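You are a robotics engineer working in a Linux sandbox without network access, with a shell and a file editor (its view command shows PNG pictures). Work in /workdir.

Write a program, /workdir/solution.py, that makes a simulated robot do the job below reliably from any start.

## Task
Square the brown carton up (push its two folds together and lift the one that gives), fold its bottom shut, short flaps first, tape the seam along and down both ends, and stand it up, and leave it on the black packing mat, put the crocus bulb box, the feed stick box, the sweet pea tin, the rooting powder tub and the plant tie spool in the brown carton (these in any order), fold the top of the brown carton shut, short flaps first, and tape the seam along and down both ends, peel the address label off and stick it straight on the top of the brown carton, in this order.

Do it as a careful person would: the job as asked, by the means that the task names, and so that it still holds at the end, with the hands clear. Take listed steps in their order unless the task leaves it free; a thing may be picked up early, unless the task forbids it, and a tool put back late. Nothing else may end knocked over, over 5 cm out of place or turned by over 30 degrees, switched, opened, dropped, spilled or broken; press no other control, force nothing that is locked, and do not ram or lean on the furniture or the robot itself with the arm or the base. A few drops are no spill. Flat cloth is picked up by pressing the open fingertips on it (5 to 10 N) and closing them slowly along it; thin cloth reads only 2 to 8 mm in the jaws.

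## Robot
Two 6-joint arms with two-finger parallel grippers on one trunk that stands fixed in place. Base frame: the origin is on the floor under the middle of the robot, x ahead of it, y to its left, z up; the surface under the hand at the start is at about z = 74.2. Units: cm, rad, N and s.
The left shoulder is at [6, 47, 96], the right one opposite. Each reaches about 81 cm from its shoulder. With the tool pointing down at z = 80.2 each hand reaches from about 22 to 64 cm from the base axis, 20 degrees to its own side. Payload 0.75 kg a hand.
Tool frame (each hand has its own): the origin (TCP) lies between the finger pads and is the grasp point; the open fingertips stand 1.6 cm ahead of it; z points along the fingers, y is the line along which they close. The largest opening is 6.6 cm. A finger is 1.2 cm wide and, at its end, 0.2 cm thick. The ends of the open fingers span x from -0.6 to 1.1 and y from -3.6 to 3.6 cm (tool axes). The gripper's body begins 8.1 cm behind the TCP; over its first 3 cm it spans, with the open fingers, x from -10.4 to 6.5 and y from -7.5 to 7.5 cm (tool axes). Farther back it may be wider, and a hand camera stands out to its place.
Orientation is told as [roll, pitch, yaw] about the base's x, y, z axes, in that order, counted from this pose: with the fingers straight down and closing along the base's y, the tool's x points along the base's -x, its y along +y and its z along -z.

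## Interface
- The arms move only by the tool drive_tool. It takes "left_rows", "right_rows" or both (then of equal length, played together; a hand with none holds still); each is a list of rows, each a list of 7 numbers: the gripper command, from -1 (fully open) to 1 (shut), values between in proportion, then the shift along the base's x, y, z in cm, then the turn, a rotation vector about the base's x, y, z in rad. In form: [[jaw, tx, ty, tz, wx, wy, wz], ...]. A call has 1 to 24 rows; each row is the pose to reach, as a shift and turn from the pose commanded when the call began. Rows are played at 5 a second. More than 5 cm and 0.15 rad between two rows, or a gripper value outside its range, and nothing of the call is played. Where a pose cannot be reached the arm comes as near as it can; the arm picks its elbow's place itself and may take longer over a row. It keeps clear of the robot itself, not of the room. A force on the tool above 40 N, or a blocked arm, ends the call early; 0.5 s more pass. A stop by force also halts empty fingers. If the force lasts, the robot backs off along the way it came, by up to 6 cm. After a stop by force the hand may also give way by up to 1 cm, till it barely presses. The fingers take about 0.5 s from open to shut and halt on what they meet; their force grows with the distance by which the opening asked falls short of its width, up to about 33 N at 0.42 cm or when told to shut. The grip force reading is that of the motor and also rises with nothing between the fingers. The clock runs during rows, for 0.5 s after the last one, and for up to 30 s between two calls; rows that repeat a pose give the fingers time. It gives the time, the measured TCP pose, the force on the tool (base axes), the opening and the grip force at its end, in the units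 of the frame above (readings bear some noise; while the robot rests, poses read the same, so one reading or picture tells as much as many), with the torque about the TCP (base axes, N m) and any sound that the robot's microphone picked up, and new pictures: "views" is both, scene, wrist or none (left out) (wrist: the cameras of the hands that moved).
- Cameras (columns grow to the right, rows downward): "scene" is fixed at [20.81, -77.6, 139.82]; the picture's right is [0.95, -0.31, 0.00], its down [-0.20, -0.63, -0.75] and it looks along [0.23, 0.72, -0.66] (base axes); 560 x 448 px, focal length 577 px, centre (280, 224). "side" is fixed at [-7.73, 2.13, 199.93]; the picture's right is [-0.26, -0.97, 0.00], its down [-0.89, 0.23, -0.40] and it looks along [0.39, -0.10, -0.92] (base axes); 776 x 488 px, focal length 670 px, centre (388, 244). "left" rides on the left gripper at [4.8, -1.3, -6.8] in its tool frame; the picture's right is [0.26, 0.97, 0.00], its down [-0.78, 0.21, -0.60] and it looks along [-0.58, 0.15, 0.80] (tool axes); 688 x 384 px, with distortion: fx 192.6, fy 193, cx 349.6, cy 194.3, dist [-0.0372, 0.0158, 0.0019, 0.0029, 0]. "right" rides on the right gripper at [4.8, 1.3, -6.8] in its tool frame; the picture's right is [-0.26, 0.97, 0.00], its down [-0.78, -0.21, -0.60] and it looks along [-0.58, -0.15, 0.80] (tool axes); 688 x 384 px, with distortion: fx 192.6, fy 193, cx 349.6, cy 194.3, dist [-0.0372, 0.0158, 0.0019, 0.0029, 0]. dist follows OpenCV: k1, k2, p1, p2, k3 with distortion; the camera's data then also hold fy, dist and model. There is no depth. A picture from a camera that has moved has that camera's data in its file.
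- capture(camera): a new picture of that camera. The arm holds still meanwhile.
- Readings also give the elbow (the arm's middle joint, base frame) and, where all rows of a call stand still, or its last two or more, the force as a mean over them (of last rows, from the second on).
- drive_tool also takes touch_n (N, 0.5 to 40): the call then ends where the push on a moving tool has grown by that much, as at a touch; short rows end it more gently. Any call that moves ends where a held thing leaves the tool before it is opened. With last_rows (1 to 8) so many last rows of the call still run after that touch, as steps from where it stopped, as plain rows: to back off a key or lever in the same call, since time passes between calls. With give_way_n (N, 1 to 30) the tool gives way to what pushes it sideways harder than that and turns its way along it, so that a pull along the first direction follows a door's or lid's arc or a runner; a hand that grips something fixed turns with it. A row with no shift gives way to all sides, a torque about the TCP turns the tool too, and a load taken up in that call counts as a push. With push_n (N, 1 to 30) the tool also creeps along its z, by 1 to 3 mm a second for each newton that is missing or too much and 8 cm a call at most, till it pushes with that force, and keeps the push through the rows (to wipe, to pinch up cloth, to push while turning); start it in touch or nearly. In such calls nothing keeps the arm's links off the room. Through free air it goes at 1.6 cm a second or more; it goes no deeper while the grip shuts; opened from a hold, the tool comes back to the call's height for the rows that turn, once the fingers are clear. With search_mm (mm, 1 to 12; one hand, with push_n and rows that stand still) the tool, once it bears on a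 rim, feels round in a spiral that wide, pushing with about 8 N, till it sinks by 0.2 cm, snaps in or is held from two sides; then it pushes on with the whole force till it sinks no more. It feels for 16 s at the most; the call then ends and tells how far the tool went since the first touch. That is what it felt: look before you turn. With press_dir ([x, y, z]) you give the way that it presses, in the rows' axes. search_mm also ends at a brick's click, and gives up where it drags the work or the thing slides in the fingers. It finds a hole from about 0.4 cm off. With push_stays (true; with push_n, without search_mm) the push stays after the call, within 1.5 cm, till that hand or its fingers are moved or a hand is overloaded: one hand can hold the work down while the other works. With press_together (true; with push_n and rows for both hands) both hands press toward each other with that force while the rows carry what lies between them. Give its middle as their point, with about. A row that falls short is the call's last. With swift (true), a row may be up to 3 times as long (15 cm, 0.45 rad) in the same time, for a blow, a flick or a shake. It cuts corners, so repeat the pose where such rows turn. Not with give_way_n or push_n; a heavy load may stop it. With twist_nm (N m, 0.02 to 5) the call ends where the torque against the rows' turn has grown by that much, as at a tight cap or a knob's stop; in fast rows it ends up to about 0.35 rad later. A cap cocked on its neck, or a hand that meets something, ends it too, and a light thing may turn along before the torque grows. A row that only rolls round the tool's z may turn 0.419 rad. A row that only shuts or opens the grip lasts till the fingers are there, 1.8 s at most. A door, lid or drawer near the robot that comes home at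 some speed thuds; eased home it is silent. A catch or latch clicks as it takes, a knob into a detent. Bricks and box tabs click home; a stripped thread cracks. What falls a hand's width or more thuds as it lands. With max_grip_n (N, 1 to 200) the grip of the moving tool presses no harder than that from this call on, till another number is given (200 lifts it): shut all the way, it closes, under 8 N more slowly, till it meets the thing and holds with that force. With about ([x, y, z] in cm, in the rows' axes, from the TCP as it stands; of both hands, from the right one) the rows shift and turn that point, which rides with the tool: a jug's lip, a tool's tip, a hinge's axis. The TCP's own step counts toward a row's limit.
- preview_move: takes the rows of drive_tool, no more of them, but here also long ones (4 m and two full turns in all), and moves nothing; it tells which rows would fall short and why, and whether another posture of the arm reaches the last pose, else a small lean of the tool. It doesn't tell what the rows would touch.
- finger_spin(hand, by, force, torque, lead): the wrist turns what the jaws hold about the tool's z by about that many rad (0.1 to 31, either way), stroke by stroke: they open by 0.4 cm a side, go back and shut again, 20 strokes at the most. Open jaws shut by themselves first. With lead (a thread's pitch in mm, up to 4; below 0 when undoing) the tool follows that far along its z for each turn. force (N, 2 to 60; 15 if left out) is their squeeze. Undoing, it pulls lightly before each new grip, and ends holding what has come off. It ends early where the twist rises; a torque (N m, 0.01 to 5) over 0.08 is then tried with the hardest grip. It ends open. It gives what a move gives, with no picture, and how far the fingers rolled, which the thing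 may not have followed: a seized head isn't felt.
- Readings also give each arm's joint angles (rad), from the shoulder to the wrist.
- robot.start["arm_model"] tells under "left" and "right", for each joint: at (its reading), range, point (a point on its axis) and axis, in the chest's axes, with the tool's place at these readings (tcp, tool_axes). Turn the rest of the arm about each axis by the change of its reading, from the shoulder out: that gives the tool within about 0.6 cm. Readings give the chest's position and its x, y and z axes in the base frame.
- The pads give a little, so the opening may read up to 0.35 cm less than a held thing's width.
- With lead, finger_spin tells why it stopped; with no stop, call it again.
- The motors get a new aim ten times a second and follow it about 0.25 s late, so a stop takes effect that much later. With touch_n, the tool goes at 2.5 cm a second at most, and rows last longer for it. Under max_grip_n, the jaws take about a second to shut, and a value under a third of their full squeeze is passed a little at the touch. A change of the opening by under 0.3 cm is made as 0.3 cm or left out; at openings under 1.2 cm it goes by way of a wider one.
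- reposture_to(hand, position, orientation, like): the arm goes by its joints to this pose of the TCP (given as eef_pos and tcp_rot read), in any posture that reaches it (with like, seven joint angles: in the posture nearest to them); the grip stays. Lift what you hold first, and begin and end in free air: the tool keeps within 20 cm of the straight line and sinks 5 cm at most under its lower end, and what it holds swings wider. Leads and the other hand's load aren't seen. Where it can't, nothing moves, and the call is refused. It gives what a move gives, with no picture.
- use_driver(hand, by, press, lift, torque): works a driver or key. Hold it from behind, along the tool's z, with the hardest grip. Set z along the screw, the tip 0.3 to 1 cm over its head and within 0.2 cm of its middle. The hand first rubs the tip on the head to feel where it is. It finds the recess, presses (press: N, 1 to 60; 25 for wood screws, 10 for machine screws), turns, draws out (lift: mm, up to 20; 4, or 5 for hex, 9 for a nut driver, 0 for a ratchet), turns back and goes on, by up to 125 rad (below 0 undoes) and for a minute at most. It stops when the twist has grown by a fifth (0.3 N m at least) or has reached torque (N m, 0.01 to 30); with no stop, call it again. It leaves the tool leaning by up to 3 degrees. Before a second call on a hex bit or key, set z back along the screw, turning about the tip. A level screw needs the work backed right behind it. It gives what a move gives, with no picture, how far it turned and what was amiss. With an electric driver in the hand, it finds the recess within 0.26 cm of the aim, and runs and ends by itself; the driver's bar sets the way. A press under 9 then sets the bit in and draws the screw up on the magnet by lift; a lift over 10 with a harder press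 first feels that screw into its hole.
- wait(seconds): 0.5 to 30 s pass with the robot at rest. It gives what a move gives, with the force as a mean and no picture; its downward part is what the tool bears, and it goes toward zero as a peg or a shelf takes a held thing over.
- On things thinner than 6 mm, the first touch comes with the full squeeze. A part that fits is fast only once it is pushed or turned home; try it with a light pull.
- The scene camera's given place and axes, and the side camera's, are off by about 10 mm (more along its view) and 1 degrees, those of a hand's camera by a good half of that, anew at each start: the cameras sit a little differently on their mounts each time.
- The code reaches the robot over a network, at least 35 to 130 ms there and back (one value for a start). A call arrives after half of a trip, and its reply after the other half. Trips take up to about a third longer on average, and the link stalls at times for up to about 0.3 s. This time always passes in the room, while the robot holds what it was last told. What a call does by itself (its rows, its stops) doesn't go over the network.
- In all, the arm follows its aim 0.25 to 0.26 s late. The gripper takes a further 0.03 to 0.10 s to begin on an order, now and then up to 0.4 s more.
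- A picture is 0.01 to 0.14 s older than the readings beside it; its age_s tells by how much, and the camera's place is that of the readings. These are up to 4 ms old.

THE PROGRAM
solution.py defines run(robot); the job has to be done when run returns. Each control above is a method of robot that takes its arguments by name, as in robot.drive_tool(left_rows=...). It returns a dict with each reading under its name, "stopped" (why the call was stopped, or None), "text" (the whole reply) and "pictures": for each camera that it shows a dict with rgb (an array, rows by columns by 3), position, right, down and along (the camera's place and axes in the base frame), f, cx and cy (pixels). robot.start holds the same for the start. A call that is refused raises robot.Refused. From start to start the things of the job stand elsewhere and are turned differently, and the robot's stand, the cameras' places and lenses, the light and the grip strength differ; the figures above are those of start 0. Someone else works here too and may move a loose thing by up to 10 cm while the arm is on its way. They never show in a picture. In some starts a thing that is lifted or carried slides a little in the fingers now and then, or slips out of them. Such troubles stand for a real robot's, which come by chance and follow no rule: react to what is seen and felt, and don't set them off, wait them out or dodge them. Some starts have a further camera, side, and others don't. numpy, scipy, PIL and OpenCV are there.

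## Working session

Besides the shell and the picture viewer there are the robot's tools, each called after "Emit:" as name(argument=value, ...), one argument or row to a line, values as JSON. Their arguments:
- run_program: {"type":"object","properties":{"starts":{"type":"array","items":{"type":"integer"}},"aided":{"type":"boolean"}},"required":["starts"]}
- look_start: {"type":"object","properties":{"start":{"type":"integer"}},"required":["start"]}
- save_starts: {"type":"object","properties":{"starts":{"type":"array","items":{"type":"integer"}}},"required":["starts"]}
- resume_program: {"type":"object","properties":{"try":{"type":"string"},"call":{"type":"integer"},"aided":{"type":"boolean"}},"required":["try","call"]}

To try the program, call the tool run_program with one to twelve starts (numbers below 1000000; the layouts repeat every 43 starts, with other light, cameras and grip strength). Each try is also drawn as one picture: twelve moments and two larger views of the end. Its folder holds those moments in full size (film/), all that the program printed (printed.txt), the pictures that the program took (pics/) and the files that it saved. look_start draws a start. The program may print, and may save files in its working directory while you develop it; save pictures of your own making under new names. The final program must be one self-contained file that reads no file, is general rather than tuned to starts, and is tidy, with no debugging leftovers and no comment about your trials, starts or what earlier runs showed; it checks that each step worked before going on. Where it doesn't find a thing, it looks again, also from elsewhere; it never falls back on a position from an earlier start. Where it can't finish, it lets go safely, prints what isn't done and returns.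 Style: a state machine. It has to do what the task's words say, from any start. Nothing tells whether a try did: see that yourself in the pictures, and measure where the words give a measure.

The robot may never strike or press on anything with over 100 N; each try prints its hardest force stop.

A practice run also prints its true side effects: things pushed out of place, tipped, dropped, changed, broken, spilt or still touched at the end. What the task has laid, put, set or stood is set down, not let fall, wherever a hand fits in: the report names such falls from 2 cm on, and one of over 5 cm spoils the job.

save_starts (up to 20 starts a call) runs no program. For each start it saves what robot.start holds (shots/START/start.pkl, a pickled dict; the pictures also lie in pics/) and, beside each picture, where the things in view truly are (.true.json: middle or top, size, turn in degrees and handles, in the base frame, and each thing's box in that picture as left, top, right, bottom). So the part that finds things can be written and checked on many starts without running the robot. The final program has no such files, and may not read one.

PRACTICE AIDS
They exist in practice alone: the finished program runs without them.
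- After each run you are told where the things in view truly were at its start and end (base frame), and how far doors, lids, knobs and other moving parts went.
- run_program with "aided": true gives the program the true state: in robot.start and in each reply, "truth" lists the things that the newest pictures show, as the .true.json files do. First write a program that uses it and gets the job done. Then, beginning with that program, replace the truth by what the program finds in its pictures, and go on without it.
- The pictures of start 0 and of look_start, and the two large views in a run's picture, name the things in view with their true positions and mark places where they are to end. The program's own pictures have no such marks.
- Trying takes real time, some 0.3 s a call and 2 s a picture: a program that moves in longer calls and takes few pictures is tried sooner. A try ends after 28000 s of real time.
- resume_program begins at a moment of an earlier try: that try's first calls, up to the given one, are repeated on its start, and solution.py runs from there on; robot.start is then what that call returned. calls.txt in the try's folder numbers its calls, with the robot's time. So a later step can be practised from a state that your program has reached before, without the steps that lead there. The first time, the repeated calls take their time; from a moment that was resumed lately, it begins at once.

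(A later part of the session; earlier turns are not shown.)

```bash
cd /workdir && wc -l src/*.py && sed -n 1,440p src/70_job.py
```

```text
   169 src/10_geometry.py
   263 src/20_arms.py
   132 src/30_routes.py
   228 src/40_cameras.py
   172 src/50_vision.py
   199 src/60_things.py
   871 src/70_job.py
  2034 total
# ---------------------------------------------------------------------------- the job

SURVEY = [(34, 16, 100, 0, 0, 0), (25, 11, 106, -15, -20, 55), (24, 15, 94, -35, 15, 55), (33, 38, 98, -35, 25, 50),
          (30, 30, 104, 0, -15, 0), (32, 35, 108, 20, -25, -60), (34, 17, 93, 35, 20, -55), (28, 42, 102, 0, 0, -25)]
PITCHES = (0, -10, -20, 10, -30, 20, -40, -50)         # of a hand that takes a thing; below 0 toward its camera
ROLLS = (0, 10, -10, 18, -18)           # of that hand; a low box yields to it
TRIES = 6
FOLD_HEIGHTS = (0.2, 0.9), (0.3, 1.05), (0.1, 0.8), (0.35, 1.15)       # of the fingertips; the folds give only if pushed between the layers
HOVER, NEAR, FLOOR_Z = 5.0, 18.0, 75.0
SPLAYED = -40.0                         # how the long top flaps rest while the carton is packed
SLOTS = {'feed stick box': (3.4, 0.2, 16), 'crocus bulb box': (-3.0, 0.55, -12), 'sweet pea tin': (3.7, 2.75, 10),
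         'rooting powder tub': (-2.8, 4.2, -5), 'plant tie spool': (3.2, 4.8, 5)}     # across, above the floor, hand's roll
CLOSING_YAW = -45.0                     # of the seam, for which both hands reach all flaps
ROLLER, GUN_MIDDLE = vec(18.6, 3.36, -0.9), vec(8.6, -0.6, -0.9)       # of the gun in the hand, in tool axes
LABEL_BALLS = np.array([[0, -1, 5, 4], [0, -3, 8, 4]])
GUN_BALLS = np.array([[*ROLLER, 3.2], [15, 1, -.9, 3.5], [8.1, -2.3, -.9, 6.2], [-4.9, 0, -.9, 2.5], [-9, 0, -.9, 2]])


def gun_tool(yaw, tilt):
    """Tool axes that stand the gun on its roller over a seam at that yaw, the handle tilted to lead the way."""
    return frame(azimuth(yaw + 90), azimuth(yaw) * sin(tilt) - Z * cos(tilt))


def label_tool(yaw, dip=22.0):
    """Tool axes with the fingers one above the other, pointing along that yaw and a little down."""
    return leaning(-azimuth(yaw), 90 - dip, azimuth(yaw + 90))


def astride(thing, place, turn, pitch, roll=0.0):
    """A goal for the fingers on both sides of a thing that stands at place (x, y, yaw, z)."""
    x, y, yaw, z = place
    tool = about(Z, yaw + turn) @ about(X, roll) @ about(Y, pitch) @ DOWN
    return Goal(vec(x, y, z + max(0.8, thing.size[2] - 2, 0.3 + FULL_WIDTH / 2 * abs(sin(roll)))), tool)


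def survey_goal(arm, x, y, z, roll, pitch, yaw):
    """A pose of the left hand, or its mirror image for the right one."""
    s = -SIGN[arm.side]
    return Goal(vec(x, s * (y + 3) - 3, z), about(Z, s * yaw) @ about(X, s * roll) @ about(Y, pitch) @ DOWN, point=ZERO)


def furniture(mat):
    """What stands fixed round a mat that has its middle there."""
    return dict(table=Solid((60, 0, TABLE_Z - 10), (200, 300, 20.2)), stand=STAND, pole=Solid((-8, 0, 120), (10, 10, 90)),
                planter=Solids(Solid(mat + vec(18.5, 48, 25 + up + 25), (width, width, 50), round=True)
                               for up, width in ((0, 19), (5, 21.5), (10, 24))),
                leaflet=Solid(mat + vec(36.5, 19, 10.5), (10, 43, 31), about(Y, 30)))


class Job:
    """The state machine. Each state is a method that returns the name of the next one."""

    def __init__(self, link):
        self.robot = Robot(link)
        self.eyes = Eyes(self.robot)
        self.left, self.right = self.robot.arms
        self.mat, self.gun, self.label, self.carton = packing_mat(), TapeGun(), address_label(), flat_carton()
        self.goods = goods()            # those that are still to be packed
        self.in_hand = None             # (arm, thing, the goal at which it was taken)
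        self.attempt = 0

    # ------------------------------------------------------------------------ looking

    def note(self, thing):
        self.robot.room[thing.name] = thing.solid()

    def viewpoint(self, arm, target, turn=0.0, distance=35.0):
        """A goal from which the hand's camera sees the target from that arm's side."""
        sight = -unit(azimuth(-SIGN[arm.side] * (105 + turn)) + Z)
        return Goal(target - distance * sight, frame(sight, -X) @ about(Y, 15), point=self.eyes.mounts[arm.side][0])

    def look_at(self, target, turn=0.0, arms=None):
        """Take pictures with all cameras, those of the hands from the first viewpoint that is free."""
        robot, goals = self.robot, {}
        for arm, more in product(arms or robot.arms, (0, 25, 50, -25, 70)):
            goal = self.viewpoint(arm, target, turn + more)
            if arm not in goals and robot.clearance(arm, goal) > 1:
                goals[arm] = goal
        check(goals, 'there is no place to look from')
        robot.travel(goals)
        return self.eyes.look(*self.eyes.mounts)

    def search(self, thing, views):
        """Look for a thing all over the bench."""
        x, y = self.mat.pose[:2]
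        taken = [self.robot.room[name] for name in ('carton', 'tape gun', 'feeder') if name != thing.name]
        return thing.find(views, (22, x + 24, y - 42, y + 60), taken)

    def see(self, thing, views):
        """Look for a thing where it was, then round there, then anywhere."""
        seen = thing.track(views) or thing.track(views, spread=3) or self.search(thing, views)
        self.note(thing)
        return seen

    def locate(self, thing, arms=None):
        """Look at a thing, again and from elsewhere till it is seen."""
        for turn in (0, 25, -20, 10):
            before = thing.centre
            views = self.look_at(at_height(before, max(82, thing.base + thing.size[2] - 4)), turn, arms)
            if self.see(thing, views) and norm(thing.centre - before) < 5:
                return
        raise Failed('the %s is not to be seen' % thing.name)

    def park(self, *arms):
        self.robot.travel({arm: survey_goal(arm, *SURVEY[-1]) for arm in arms})

    # ------------------------------------------------------------------------ states

    def survey(self):
        """Look round, work out the true geometry of arms and cameras, and find all things."""
        robot, views = self.robot, []
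        robot.room = dict(bench=Solid((60, 0, TABLE_Z), (200, 300, 20)), hanging=Solid((60, 36, 124), (30, 46, 52)),
                          back=Solid((80, 0, 85), (46, 90, 40)), pole=Solid((-8, 0, 120), (10, 10, 90)))
        for arm in robot.arms:
            robot.reposture(arm, arm.p + Z, DOWN, 1)
        for pose in SURVEY:
            robot.travel({arm: survey_goal(arm, *pose) for arm in robot.arms})
            views += self.eyes.look(*SIGN)
        views += self.eyes.look(*(name for name in self.eyes.mounts if name not in SIGN))
        if min(map(self.eyes.calibrate(views).get, SIGN)) < 200:
            raise Failed('the cameras do not agree')
        views = views[:4] + views[8:10] + views[12:14] + views[16:]
        if not (self.carton.find(views, (22, 62, -45, 20))
                and self.mat.track(views, (*self.carton.pose[:2], 0), 5, rounds=20)):
            raise Failed('the carton is not to be seen on its mat')
        x, y = self.mat.pose[:2]
        if not (self.gun.find(views, (22, 72, y - 42, y - 10)) and self.label.find(views, (x + 12, x + 34, y - 26, y - 4))):
            raise Failed('the tape gun or the label is not to be seen')
        robot.room = furniture(vec(x, y, TABLE_Z))
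        robot.room['feeder'] = Solid(self.label.centre + self.label.axes @ vec(1.9, 0, 0), (15.6, 13, 8), self.label.axes)
        self.note(self.carton)
        self.note(self.gun)
        for thing in self.goods:
            if not self.search(thing, views):
                raise Failed('the %s is not to be seen' % thing.name)
            self.note(thing)
        self.spot = vec(max(37.5, x - 3.5), np.clip(-10, y - 8, y + 8), 0)
        self.stage = vec(max(27.5, x - 11.5), self.spot[1] + 23, TABLE_Z)
        return 'make_room'

    def at_fold(self, arm, pose, height=0.0, out=0.0, lean=14.0, along=0.0):
        """A goal for the edges of the left fingertips, or the right hand's outer pad, at a fold of the flat carton."""
        side = azimuth(pose[2] - 90 * SIGN[arm.side])
        place = vec(*pose[:2], MAT_Z + height) + (18.55 + out) * side
        if arm is self.left:
            return Goal(place, leaning(side, lean, -side), 5.3, TIP + 0.6 * X)
        return Goal(place + along * azimuth(pose[2]), leaning(side, 14, -azimuth(pose[2])), FULL_WIDTH, TIP - 3.3 * Y)

    def square_up(self):
        """Slide the flat carton to the middle of the mat, push its folds together and lift the right one."""
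        robot, left, right = self.robot, self.left, self.right
        self.locate(self.carton)
        start, (x, y, _) = self.carton.pose, self.mat.pose

        def room(pose, outs, *posture):
            return min(sum(min(robot.clearance(arm, self.at_fold(arm, pose, -0.5, out, *posture), ['table', 'carton']), 0.5)
                           for arm in robot.arms) for out in outs)

        lean, along = max(product(range(-1, 30, 3), (0, -2.4, 2.4)),
                          key=lambda posture: room(start, (0, 1.2), *posture) - abs(posture[0] - 8) / 100)
        end = max((vec(max(39, x - 2.5) + dx, y + dy, 0) for dx in (0, 2, -2) for dy in (0, -1, 1, -2, 2)),
                  key=lambda pose: room(pose, (0, 2), 14, along))
        heights = {}

        def squeeze(arm, share, force, lift=0.0, out=0.0):
            pose = start + (end - start) * share
            place, tool = self.at_fold(arm, pose, heights[arm], out, lean + (14 - lean) * share, along)[:2]
            inward = azimuth(pose[2] + 90 * SIGN[arm.side]) - SIGN[arm.side] * lift / 37 * Z
            return place + (vec(0, lift ** 2 / 74, lift) if arm is right else -0.04 * lift * Z), tool, force * inward

        def take_folds(share, above_mat):
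            for height in (1.4, 0.7):
                heights.update({left: height, right: height})
                robot.move_both(lambda arm: [squeeze(arm, share, 0, out=0.9)], step=1.2)
            robot.feel(robot.arms, -Z, 2.4)
            heights.update({arm: arm.at[2] - MAT_Z + height for arm, height in zip(robot.arms, above_mat)})
            robot.move_both(lambda arm: [(squeeze(arm, share, 0, out=0.9)[0] + 0.6 * Z,), squeeze(arm, share, 0, out=0.5)])
            robot.settle(*robot.arms, within=0.1)
            dbg('beside')
            robot.move_both(lambda arm: [squeeze(arm, share, 0), squeeze(arm, share, 4)], touching=True, step=0.4)
            dbg('touch %.2f' % norm(left.at - right.at))
            return norm(left.at - right.at)

        robot.travel({arm: self.at_fold(arm, start, 3.5, 0.9, lean, along) for arm in robot.arms}, gap=1.2)
        take_folds(0, (0.05, 0.55))
        heights[left] -= 0.3
        robot.move_both(lambda arm: [squeeze(arm, share, 4) for share in np.linspace(0, 1, 10)], touching=True)
        dbg('flat %.2f' % norm(left.at - right.at))
        check(norm(left.at - right.at) > 36.7, 'a finger slipped over a fold')
        self.carton.pose = end
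        self.note(self.carton)
        for above_mat in FOLD_HEIGHTS:
            robot.move_both(lambda arm: [squeeze(arm, 1, 0), squeeze(arm, 1, 0, out=0.9)], touching=True, step=1)
            flat = take_folds(1, above_mat)
            for force in range(6, 23, 2) if flat > 36.7 else ():
                robot.move_both(lambda arm: [squeeze(arm, 1, force, 5.3)], touching=True, step=0.6)
                given = flat - norm(left.at - right.at)
                if given > 0.4:
                    dbg('f%d %.2f' % (force, given))
                    check(given < 2, 'a finger slipped over a fold')
                    self.bend_over()
                    return 'stand_on_top'
            dbg('no')
            robot.move_both(lambda arm: [squeeze(arm, 1, 6)], touching=True, step=1)
        raise Failed('the fold did not give')

    def bend_over(self):
        """Lead the lifted fold on and well past upright, so that the tube springs back to square."""
        robot, left, right = self.robot, self.left, self.right
        first = at_height(left.at, left.wanted[2] + 0.35)
        pinned, x = first - Y * np.clip(first[1] + 9, 0, 9), right.wanted[0]

        def pin(angle):
            share = (cos(22) - cos(angle)) / (cos(22) - cos(70))
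            return first + (pinned - first + 0.25 * Z) * share, leaning(Y, 14 + 11 * share, -Y)

        def corner(angle, down=0.0):
            return vec(x, pin(min(angle, 70))[0][1] - 22 - 15 * cos(angle), MAT_Z + 0.35 + 15 * sin(angle) - down)

        robot.move_both(lambda arm: [(*pin(angle), -force * Y) if arm is left else (corner(angle), None, force * Y)
                                     for angle, force in zip(range(25, 71, 3), [6, 4, 3] + [1.5] * 13)], touching=True)
        dbg('70')
        robot.play({left: left.line(*[(pinned + (0.25 + share * 0.4) * Z, leaning(Y, 25 + 13 * share, -Y)) for share in np.linspace(0, 1, 8)]),
                    right: right.line(*[(corner(70 + 22 * share, 0.3 * share), leaning(-Y, 14 - 8 * share, -X), ZERO)
                                        for share in np.linspace(0, 1, 9)[1:]], (corner(92, 1.3),), step=2)})
        dbg('92')
        robot.move(left, (pinned + 2 * Y + 3 * Z, None, ZERO), (pinned + 12 * (Y + Z),))
        robot.move(right, *[(corner(*step),) for step in ((100, 1.3), (110, 1.1), (120, 0.9), (132, 0.8))], step=1, touching=True)
        dbg('132')
        robot.wait(6)
        robot.move(right, *[(corner(*step),) for step in ((120, 0.2), (110, 0), (100, -0.3))],
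                   (corner(90, -3) - Y,), (corner(90, -8) - 12 * Y,), step=2)
        tube = Tube(vec(*(pinned - 11.2 * Y)[:2], 0, 90))
        self.note(tube)
        self.locate(tube)
        check(abs(tube.pose[3] - 90) < 15, 'the carton does not stay square')
        self.carton = tube

    def stand_on_top(self):
        """Take the tube by a bottom flap and stand it on its top flaps."""
        robot, right, tube = self.robot, self.right, self.carton
        along, across = tube.axes.T[:2]
        grip, tool = tube.back_wall - 5.4 * along, frame(along, -across)
        robot.travel({self.left: survey_goal(self.left, *SURVEY[-1]),
                      right: Goal(grip - 10.5 * along + 2.2 * Z, tool, 6, ZERO)})
        robot.move(right, (grip - 4 * along + 2 * Z,), (grip - 2 * along,), (grip,), step=2)
        robot.settle(right)
        robot.set_opening(right, 0, rows=2)
        dbg('gripped')
        self.carton = carton = Carton(UPTURNED_RIM, (*self.spot[:2], CLOSING_YAW, 90 - tube.pose[3], 0, 0, 0, 0))
        end = carton.at(-7.7 * sin(carton.pose[3]), -7.7, 0.35)
        robot.move(right, (grip + 7 * Z,), (at_height(grip, 102) + 2 * Y, about(across, 35) @ tool),
                   (at_height(end, 102), frame(-Z, -carton.e)), (end + 2 * Z,), step=2.5)
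        robot.move(right, (end + 0.7 * Z,), step=1)
        robot.move(right, (end - 0.1 * Z,), step=0.5, touching=True)
        dbg('down')
        robot.set_opening(right, 3.3, rows=2)
        robot.shift(right, 11 * Z)
        self.note(carton)
        return 'fold_short_flaps'

    def fold_short_flaps(self):
        carton = self.carton
        self.locate(carton)
        for which in (0, 1):
            if carton.flaps[which] < 90:
                self.fold_short_flap(which)
                carton.flaps[which] = 45
                self.locate(carton)
                check(carton.flaps_seen[which] > 40, 'a short flap still stands')
                carton.flaps[which] = 90
        return 'seal'

    def fold_short_flap(self, which):
        """Press on the flap's edge with the sloping back of a finger, then pinch it against its wall."""
        robot, right, carton = self.robot, self.right, self.carton
        way, angle = (1, -1)[which], carton.flaps[which]
        out, hinge = way * azimuth(carton.pose[2] - carton.pose[3]), carton.at(11.15 * way)
        upright = frame(-Z, np.cross(out, Z) * way)

        def tool(lean):
            return about(np.cross(out, Z), lean) @ upright

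        def on_edge(angle, force=0.0, up=0.0):
            edge = hinge + FLAP * (Z * cos(angle) - out * sin(angle))
            return edge + 2.5 * (out * cos(24) - Z * sin(24)) + up * Z, tool(42), -force * (Z + 0.2 * out)

        robot.travel({right: Goal(*on_edge(angle - 5, 0, 3)[:2], FULL_WIDTH, TIP - 3.5 * Y * np.sign(upright[:, 1] @ out))})
        robot.move(right, on_edge(angle, 0, 1))
        robot.move(right, on_edge(angle), on_edge(angle + 2, 3.5),
                   *[on_edge(step, np.interp(step, (20, 40), (7, 4.2))) for step in np.arange(angle + 12, 62, 8)],
                   *[(hinge - 5.4 * out + up * Z, tool(lean), -4.9 * Z) for up, lean in ((1.5, 29), (0.7, 10), (0.1, 0))],
                   (hinge - 4.2 * out - 3 * Z, about(np.cross(Z, upright[:, 0]), 10) @ upright), step=1, touching=True)
        robot.set_opening(right, 1.7)
        dbg('pinched')
        robot.wait(5)
        robot.set_opening(right, 5.5)
        robot.shift(right, 12 * Z)

    def seal(self):
        """Fold the long flaps down, hold them, and tape the seam."""
        if self.attempt:
            self.carton.flaps[2:] = 20
            self.locate(self.carton)
            self.carton.flaps[2:] = np.clip(self.carton.flaps_seen[2:] - 15, SPLAYED, 20)
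        self.fold_long_flaps()
        self.locate(self.carton, [self.right])
        self.take_gun()
        self.tape_seam()
        return 'put_gun_away'

    def put_gun_away(self):
        if self.in_hand:
            self.robot.move(self.left, (None, None, ZERO), (self.left.wanted + 6 * self.carton.n + 5 * Z,))
            self.put_gun_back()
        return 'turn_over' if self.carton.rim == UPTURNED_RIM else 'slide_over'

    def fold_long_flaps(self):
        """Push the flaps down in turn, the other hand steadying the carton; then the left one holds both."""
        robot, left, right, carton = self.robot, self.left, self.right, self.carton
        e, n = carton.e, carton.n
        tools = {left: leaning(0.64 * n - 0.77 * e, 50, -0.77 * n - 0.64 * e) @ about(Z, -20), right: leaning(-n, 24, -n)}
        first = {left: carton.flaps[2], right: carton.flaps[3]}

        def on_flap(arm, angle, force=0.0, up=0.0, back=0.0, lever=5.8):
            out, late = -SIGN[arm.side] * n, np.clip((angle - 40) / 45, 0, 1)
            face = out * cos(angle) + Z * sin(angle)
            place = (carton.at(late * (1.2 if arm is right else -2.2), 0, 0.35 + up) + (7.7 + back) * out
                     + (lever - 1.3 * late) * (Z * cos(angle) - out * sin(angle)) + 0.5 * face)
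            return place, tools[arm], -force * (out * cos(angle - 20 + 20 * late) + Z * sin(angle - 20 + 20 * late))

        def pushing(arm):
            return [(angle, np.interp(angle, (first[arm], first[arm] + 15, 60, 90), (2, 6, 7, 12)))
                    for angle in np.linspace(first[arm], 90, 16)]

        def steadying(force=0.0, back=0.0):
            return on_flap(left, first[left], 0, 0, back, 2)[:2] + (-force * n,)

        robot.travel({arm: Goal(*on_flap(arm, first[arm] - 10, 0, 3, 3)[:2], opening)
                      for arm, opening in ((right, FULL_WIDTH), (left, 0))})
        robot.move_both(lambda arm: [steadying(0, 2) if arm is left else on_flap(right, first[right], 0, 0, 2)])
        robot.move_both(lambda arm: [steadying(force * np.interp(angle, (30, 85), (0.7, 0.15))) if arm is left else
                                     on_flap(right, angle, force) for angle, force in [(first[right], 0)] + pushing(right)],
                        touching=True)
        dbg('right down')
        carton.pose[:2] += n[:2] * np.clip((left.at - left.wanted) @ n, -2.5, 2.5)
        robot.move(left, steadying(0, 1), on_flap(left, first[left], 0, 0, 1),
                   *[on_flap(left, *step) for step in pushing(left)], touching=True)
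        dbg('down')
        robot.play({right: right.line((right.wanted + 2.5 * e,), step=1.5),
                    left: left.line(*[on_flap(left, *step) for step in ((88, 8), (86, 4), (80, 0), (70, 0, 0.5),
                                                                        (60, 0, 1, 1), (50, 0, 2, 2))])}, free=[left])
        robot.move(left, (carton.at(-5, 2, 7), leaning(-e, 48, -Z)), opening=FULL_WIDTH)
        robot.move(left, (carton.at(-5, 1, 3), None, -2 * Z), (carton.at(-5, 0, 0.55), None, -16 * Z), step=1, touching=True)
        robot.move(right, (None, None, ZERO), (right.wanted + 5 * Z - 3 * n,))
        dbg('held')
        carton.flaps[:] = 90
        self.note(carton)

    def turn_over(self):
        """Take the carton by two opposite corners, roll it over in the air and stand it on its taped bottom."""
        robot, carton = self.robot, self.carton
        self.locate(carton)
        start, end = carton.at(0, 0, -6.7), at_height(self.spot, MAT_Z + 7)
        top = vec(min(start[0], end[0], 38) - 1, (start[1] + end[1]) / 2, 94.5)
        over = about(carton.e - carton.n, 180) @ carton.axes
        landed = about(Z, CLOSING_YAW - carton.pose[2]) @ over

        def at_corner(arm, middle, axes, pitch, force=10.0, out=0.0):
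            e, n, up = axes.T
            corner, inward = SIGN[arm.side] * (HALF_LENGTH * e - HALF_WIDTH * n), SIGN[arm.side] * unit(n - e)
            return (middle + corner + inward * (3.3 - out - 0.6 * abs(sin(pitch))),
                    frame(inward * cos(pitch) - up * sin(pitch), up), -force * unit(corner))

        def hold(steps, **options):
            robot.move_both(lambda arm: [at_corner(arm, *step) for step in steps], touching=True, step=9, **options)

        robot.travel({arm: Goal(*at_corner(arm, start, carton.axes, 30, 0, 6)[:2]) for arm in robot.arms})
        robot.settle(*robot.arms)
        hold([(start, carton.axes, 30, 0, out) for out in (4, 2, 1.2, 0.6, 0.2)]
             + [(start, carton.axes, 30, force) for force in (2, 5, 8, 10, 10)])
        span = norm(self.left.at - self.right.at)
        dbg('held %.2f' % span)
        hold([(start + (top - start) * [t * t, t * t, t], carton.axes, 30 - 20 * t) for t in np.linspace(0, 1, 9)]
             + [(top, about(carton.e - carton.n, angle) @ carton.axes, 10 * cos(angle)) for angle in range(5, 181, 5)])
        dbg('rolled %.2f' % norm(self.left.at - self.right.at))
        hold([(end + (top - end) * [t * t, t * t, t], between((end, landed), (top, over), t)[1], 28 * t - 38)
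              for t in np.linspace(1, 0.04, 13)] + [(end - down * Z, landed, -38) for down in (0, 0.4, 0.8, 0.8)])
        dbg('landed %.2f' % norm(self.left.at - self.right.at))
        hold([(end + up * Z, landed, -38, force, out)
              for force, out, up in ((5, 0, -0.4), (0, 0, 0), (0, 1, 0), (0, 3, 0), (0, 5, 1), (0, 7, 4), (0, 8, 8), (0, 8, 12))])
        self.carton = Carton(UPRIGHT_RIM, (*end[:2], CLOSING_YAW + 90, 0, 0, 0, 0, 0))
        self.note(self.carton)
        return 'open_top'

    def open_top(self):
        """Bend the long top flaps outward, to make way for the hand."""
        robot, carton = self.robot, self.carton
        self.locate(carton)

        def in_flap(arm, angle, force=0.0, up=0.0):
            out = -SIGN[arm.side] * carton.n
            face = out * cos(angle) - Z * sin(angle)
            return (carton.at(0, 0, up) + 7.5 * out + 5.5 * (out * sin(angle) + Z * cos(angle)) - 0.6 * face,
                    leaning(out, 40, out), force * face)

        robot.travel({arm: Goal(*in_flap(arm, -25, 0, 6)[:2], 0) for arm in robot.arms})
        robot.settle(*robot.arms)
        robot.move_both(lambda arm: [in_flap(arm, -25), in_flap(arm, -10, 1)]
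                        + [in_flap(arm, angle, 2) for angle in np.linspace(0, 75, 9)], touching=True, step=1.5)
        dbg('splayed')
        robot.wait(2)
        robot.move_both(lambda arm: [in_flap(arm, 55, 0, 1), in_flap(arm, 20, 0, 3), in_flap(arm, 20, 0, 9)], step=2)
        carton.flaps[2:] = SPLAYED
        self.note(carton)
        self.locate(carton)
        check(carton.flaps_seen[2:].mean() < -15, 'the long top flaps are still in the way')
        return 'swing_round'

    def swing_round(self):
        """Take the carton by an end wall and turn it on the mat to where it is packed and shut."""
        robot, right, carton = self.robot, self.right, self.carton
        start, end = carton.pose[:3], vec(*self.spot[:2], CLOSING_YAW + 180)

        def on_wall(share, up):
            x, y, yaw = start + (end - start) * share
            return vec(x, y, carton.rim + up) - 11.2 * azimuth(yaw), leaning(-azimuth(yaw + 90), 12, azimuth(yaw + 90))

        robot.travel({self.left: survey_goal(self.left, *SURVEY[-1]), right: Goal(*on_wall(0, 10), 5)})
        robot.move(right, on_wall(0, -0.3))
        robot.settle(right)
        robot.set_opening(right, 0, rows=2)
        dbg('wall')
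        check(0.1 < right.width < 0.8, 'the end wall is not in the hand')
        robot.move(right, *[on_wall(share, -0.2) for share in np.linspace(0, 1, 13)], step=2, touching=True)
        robot.set_opening(right, 4.3)
        robot.shift(right, 11 * Z)
        carton.pose = vec(*end[:2], CLOSING_YAW, *carton.pose[[3, 5, 4, 7, 6]])
        self.note(carton)
        self.locate(carton)
```

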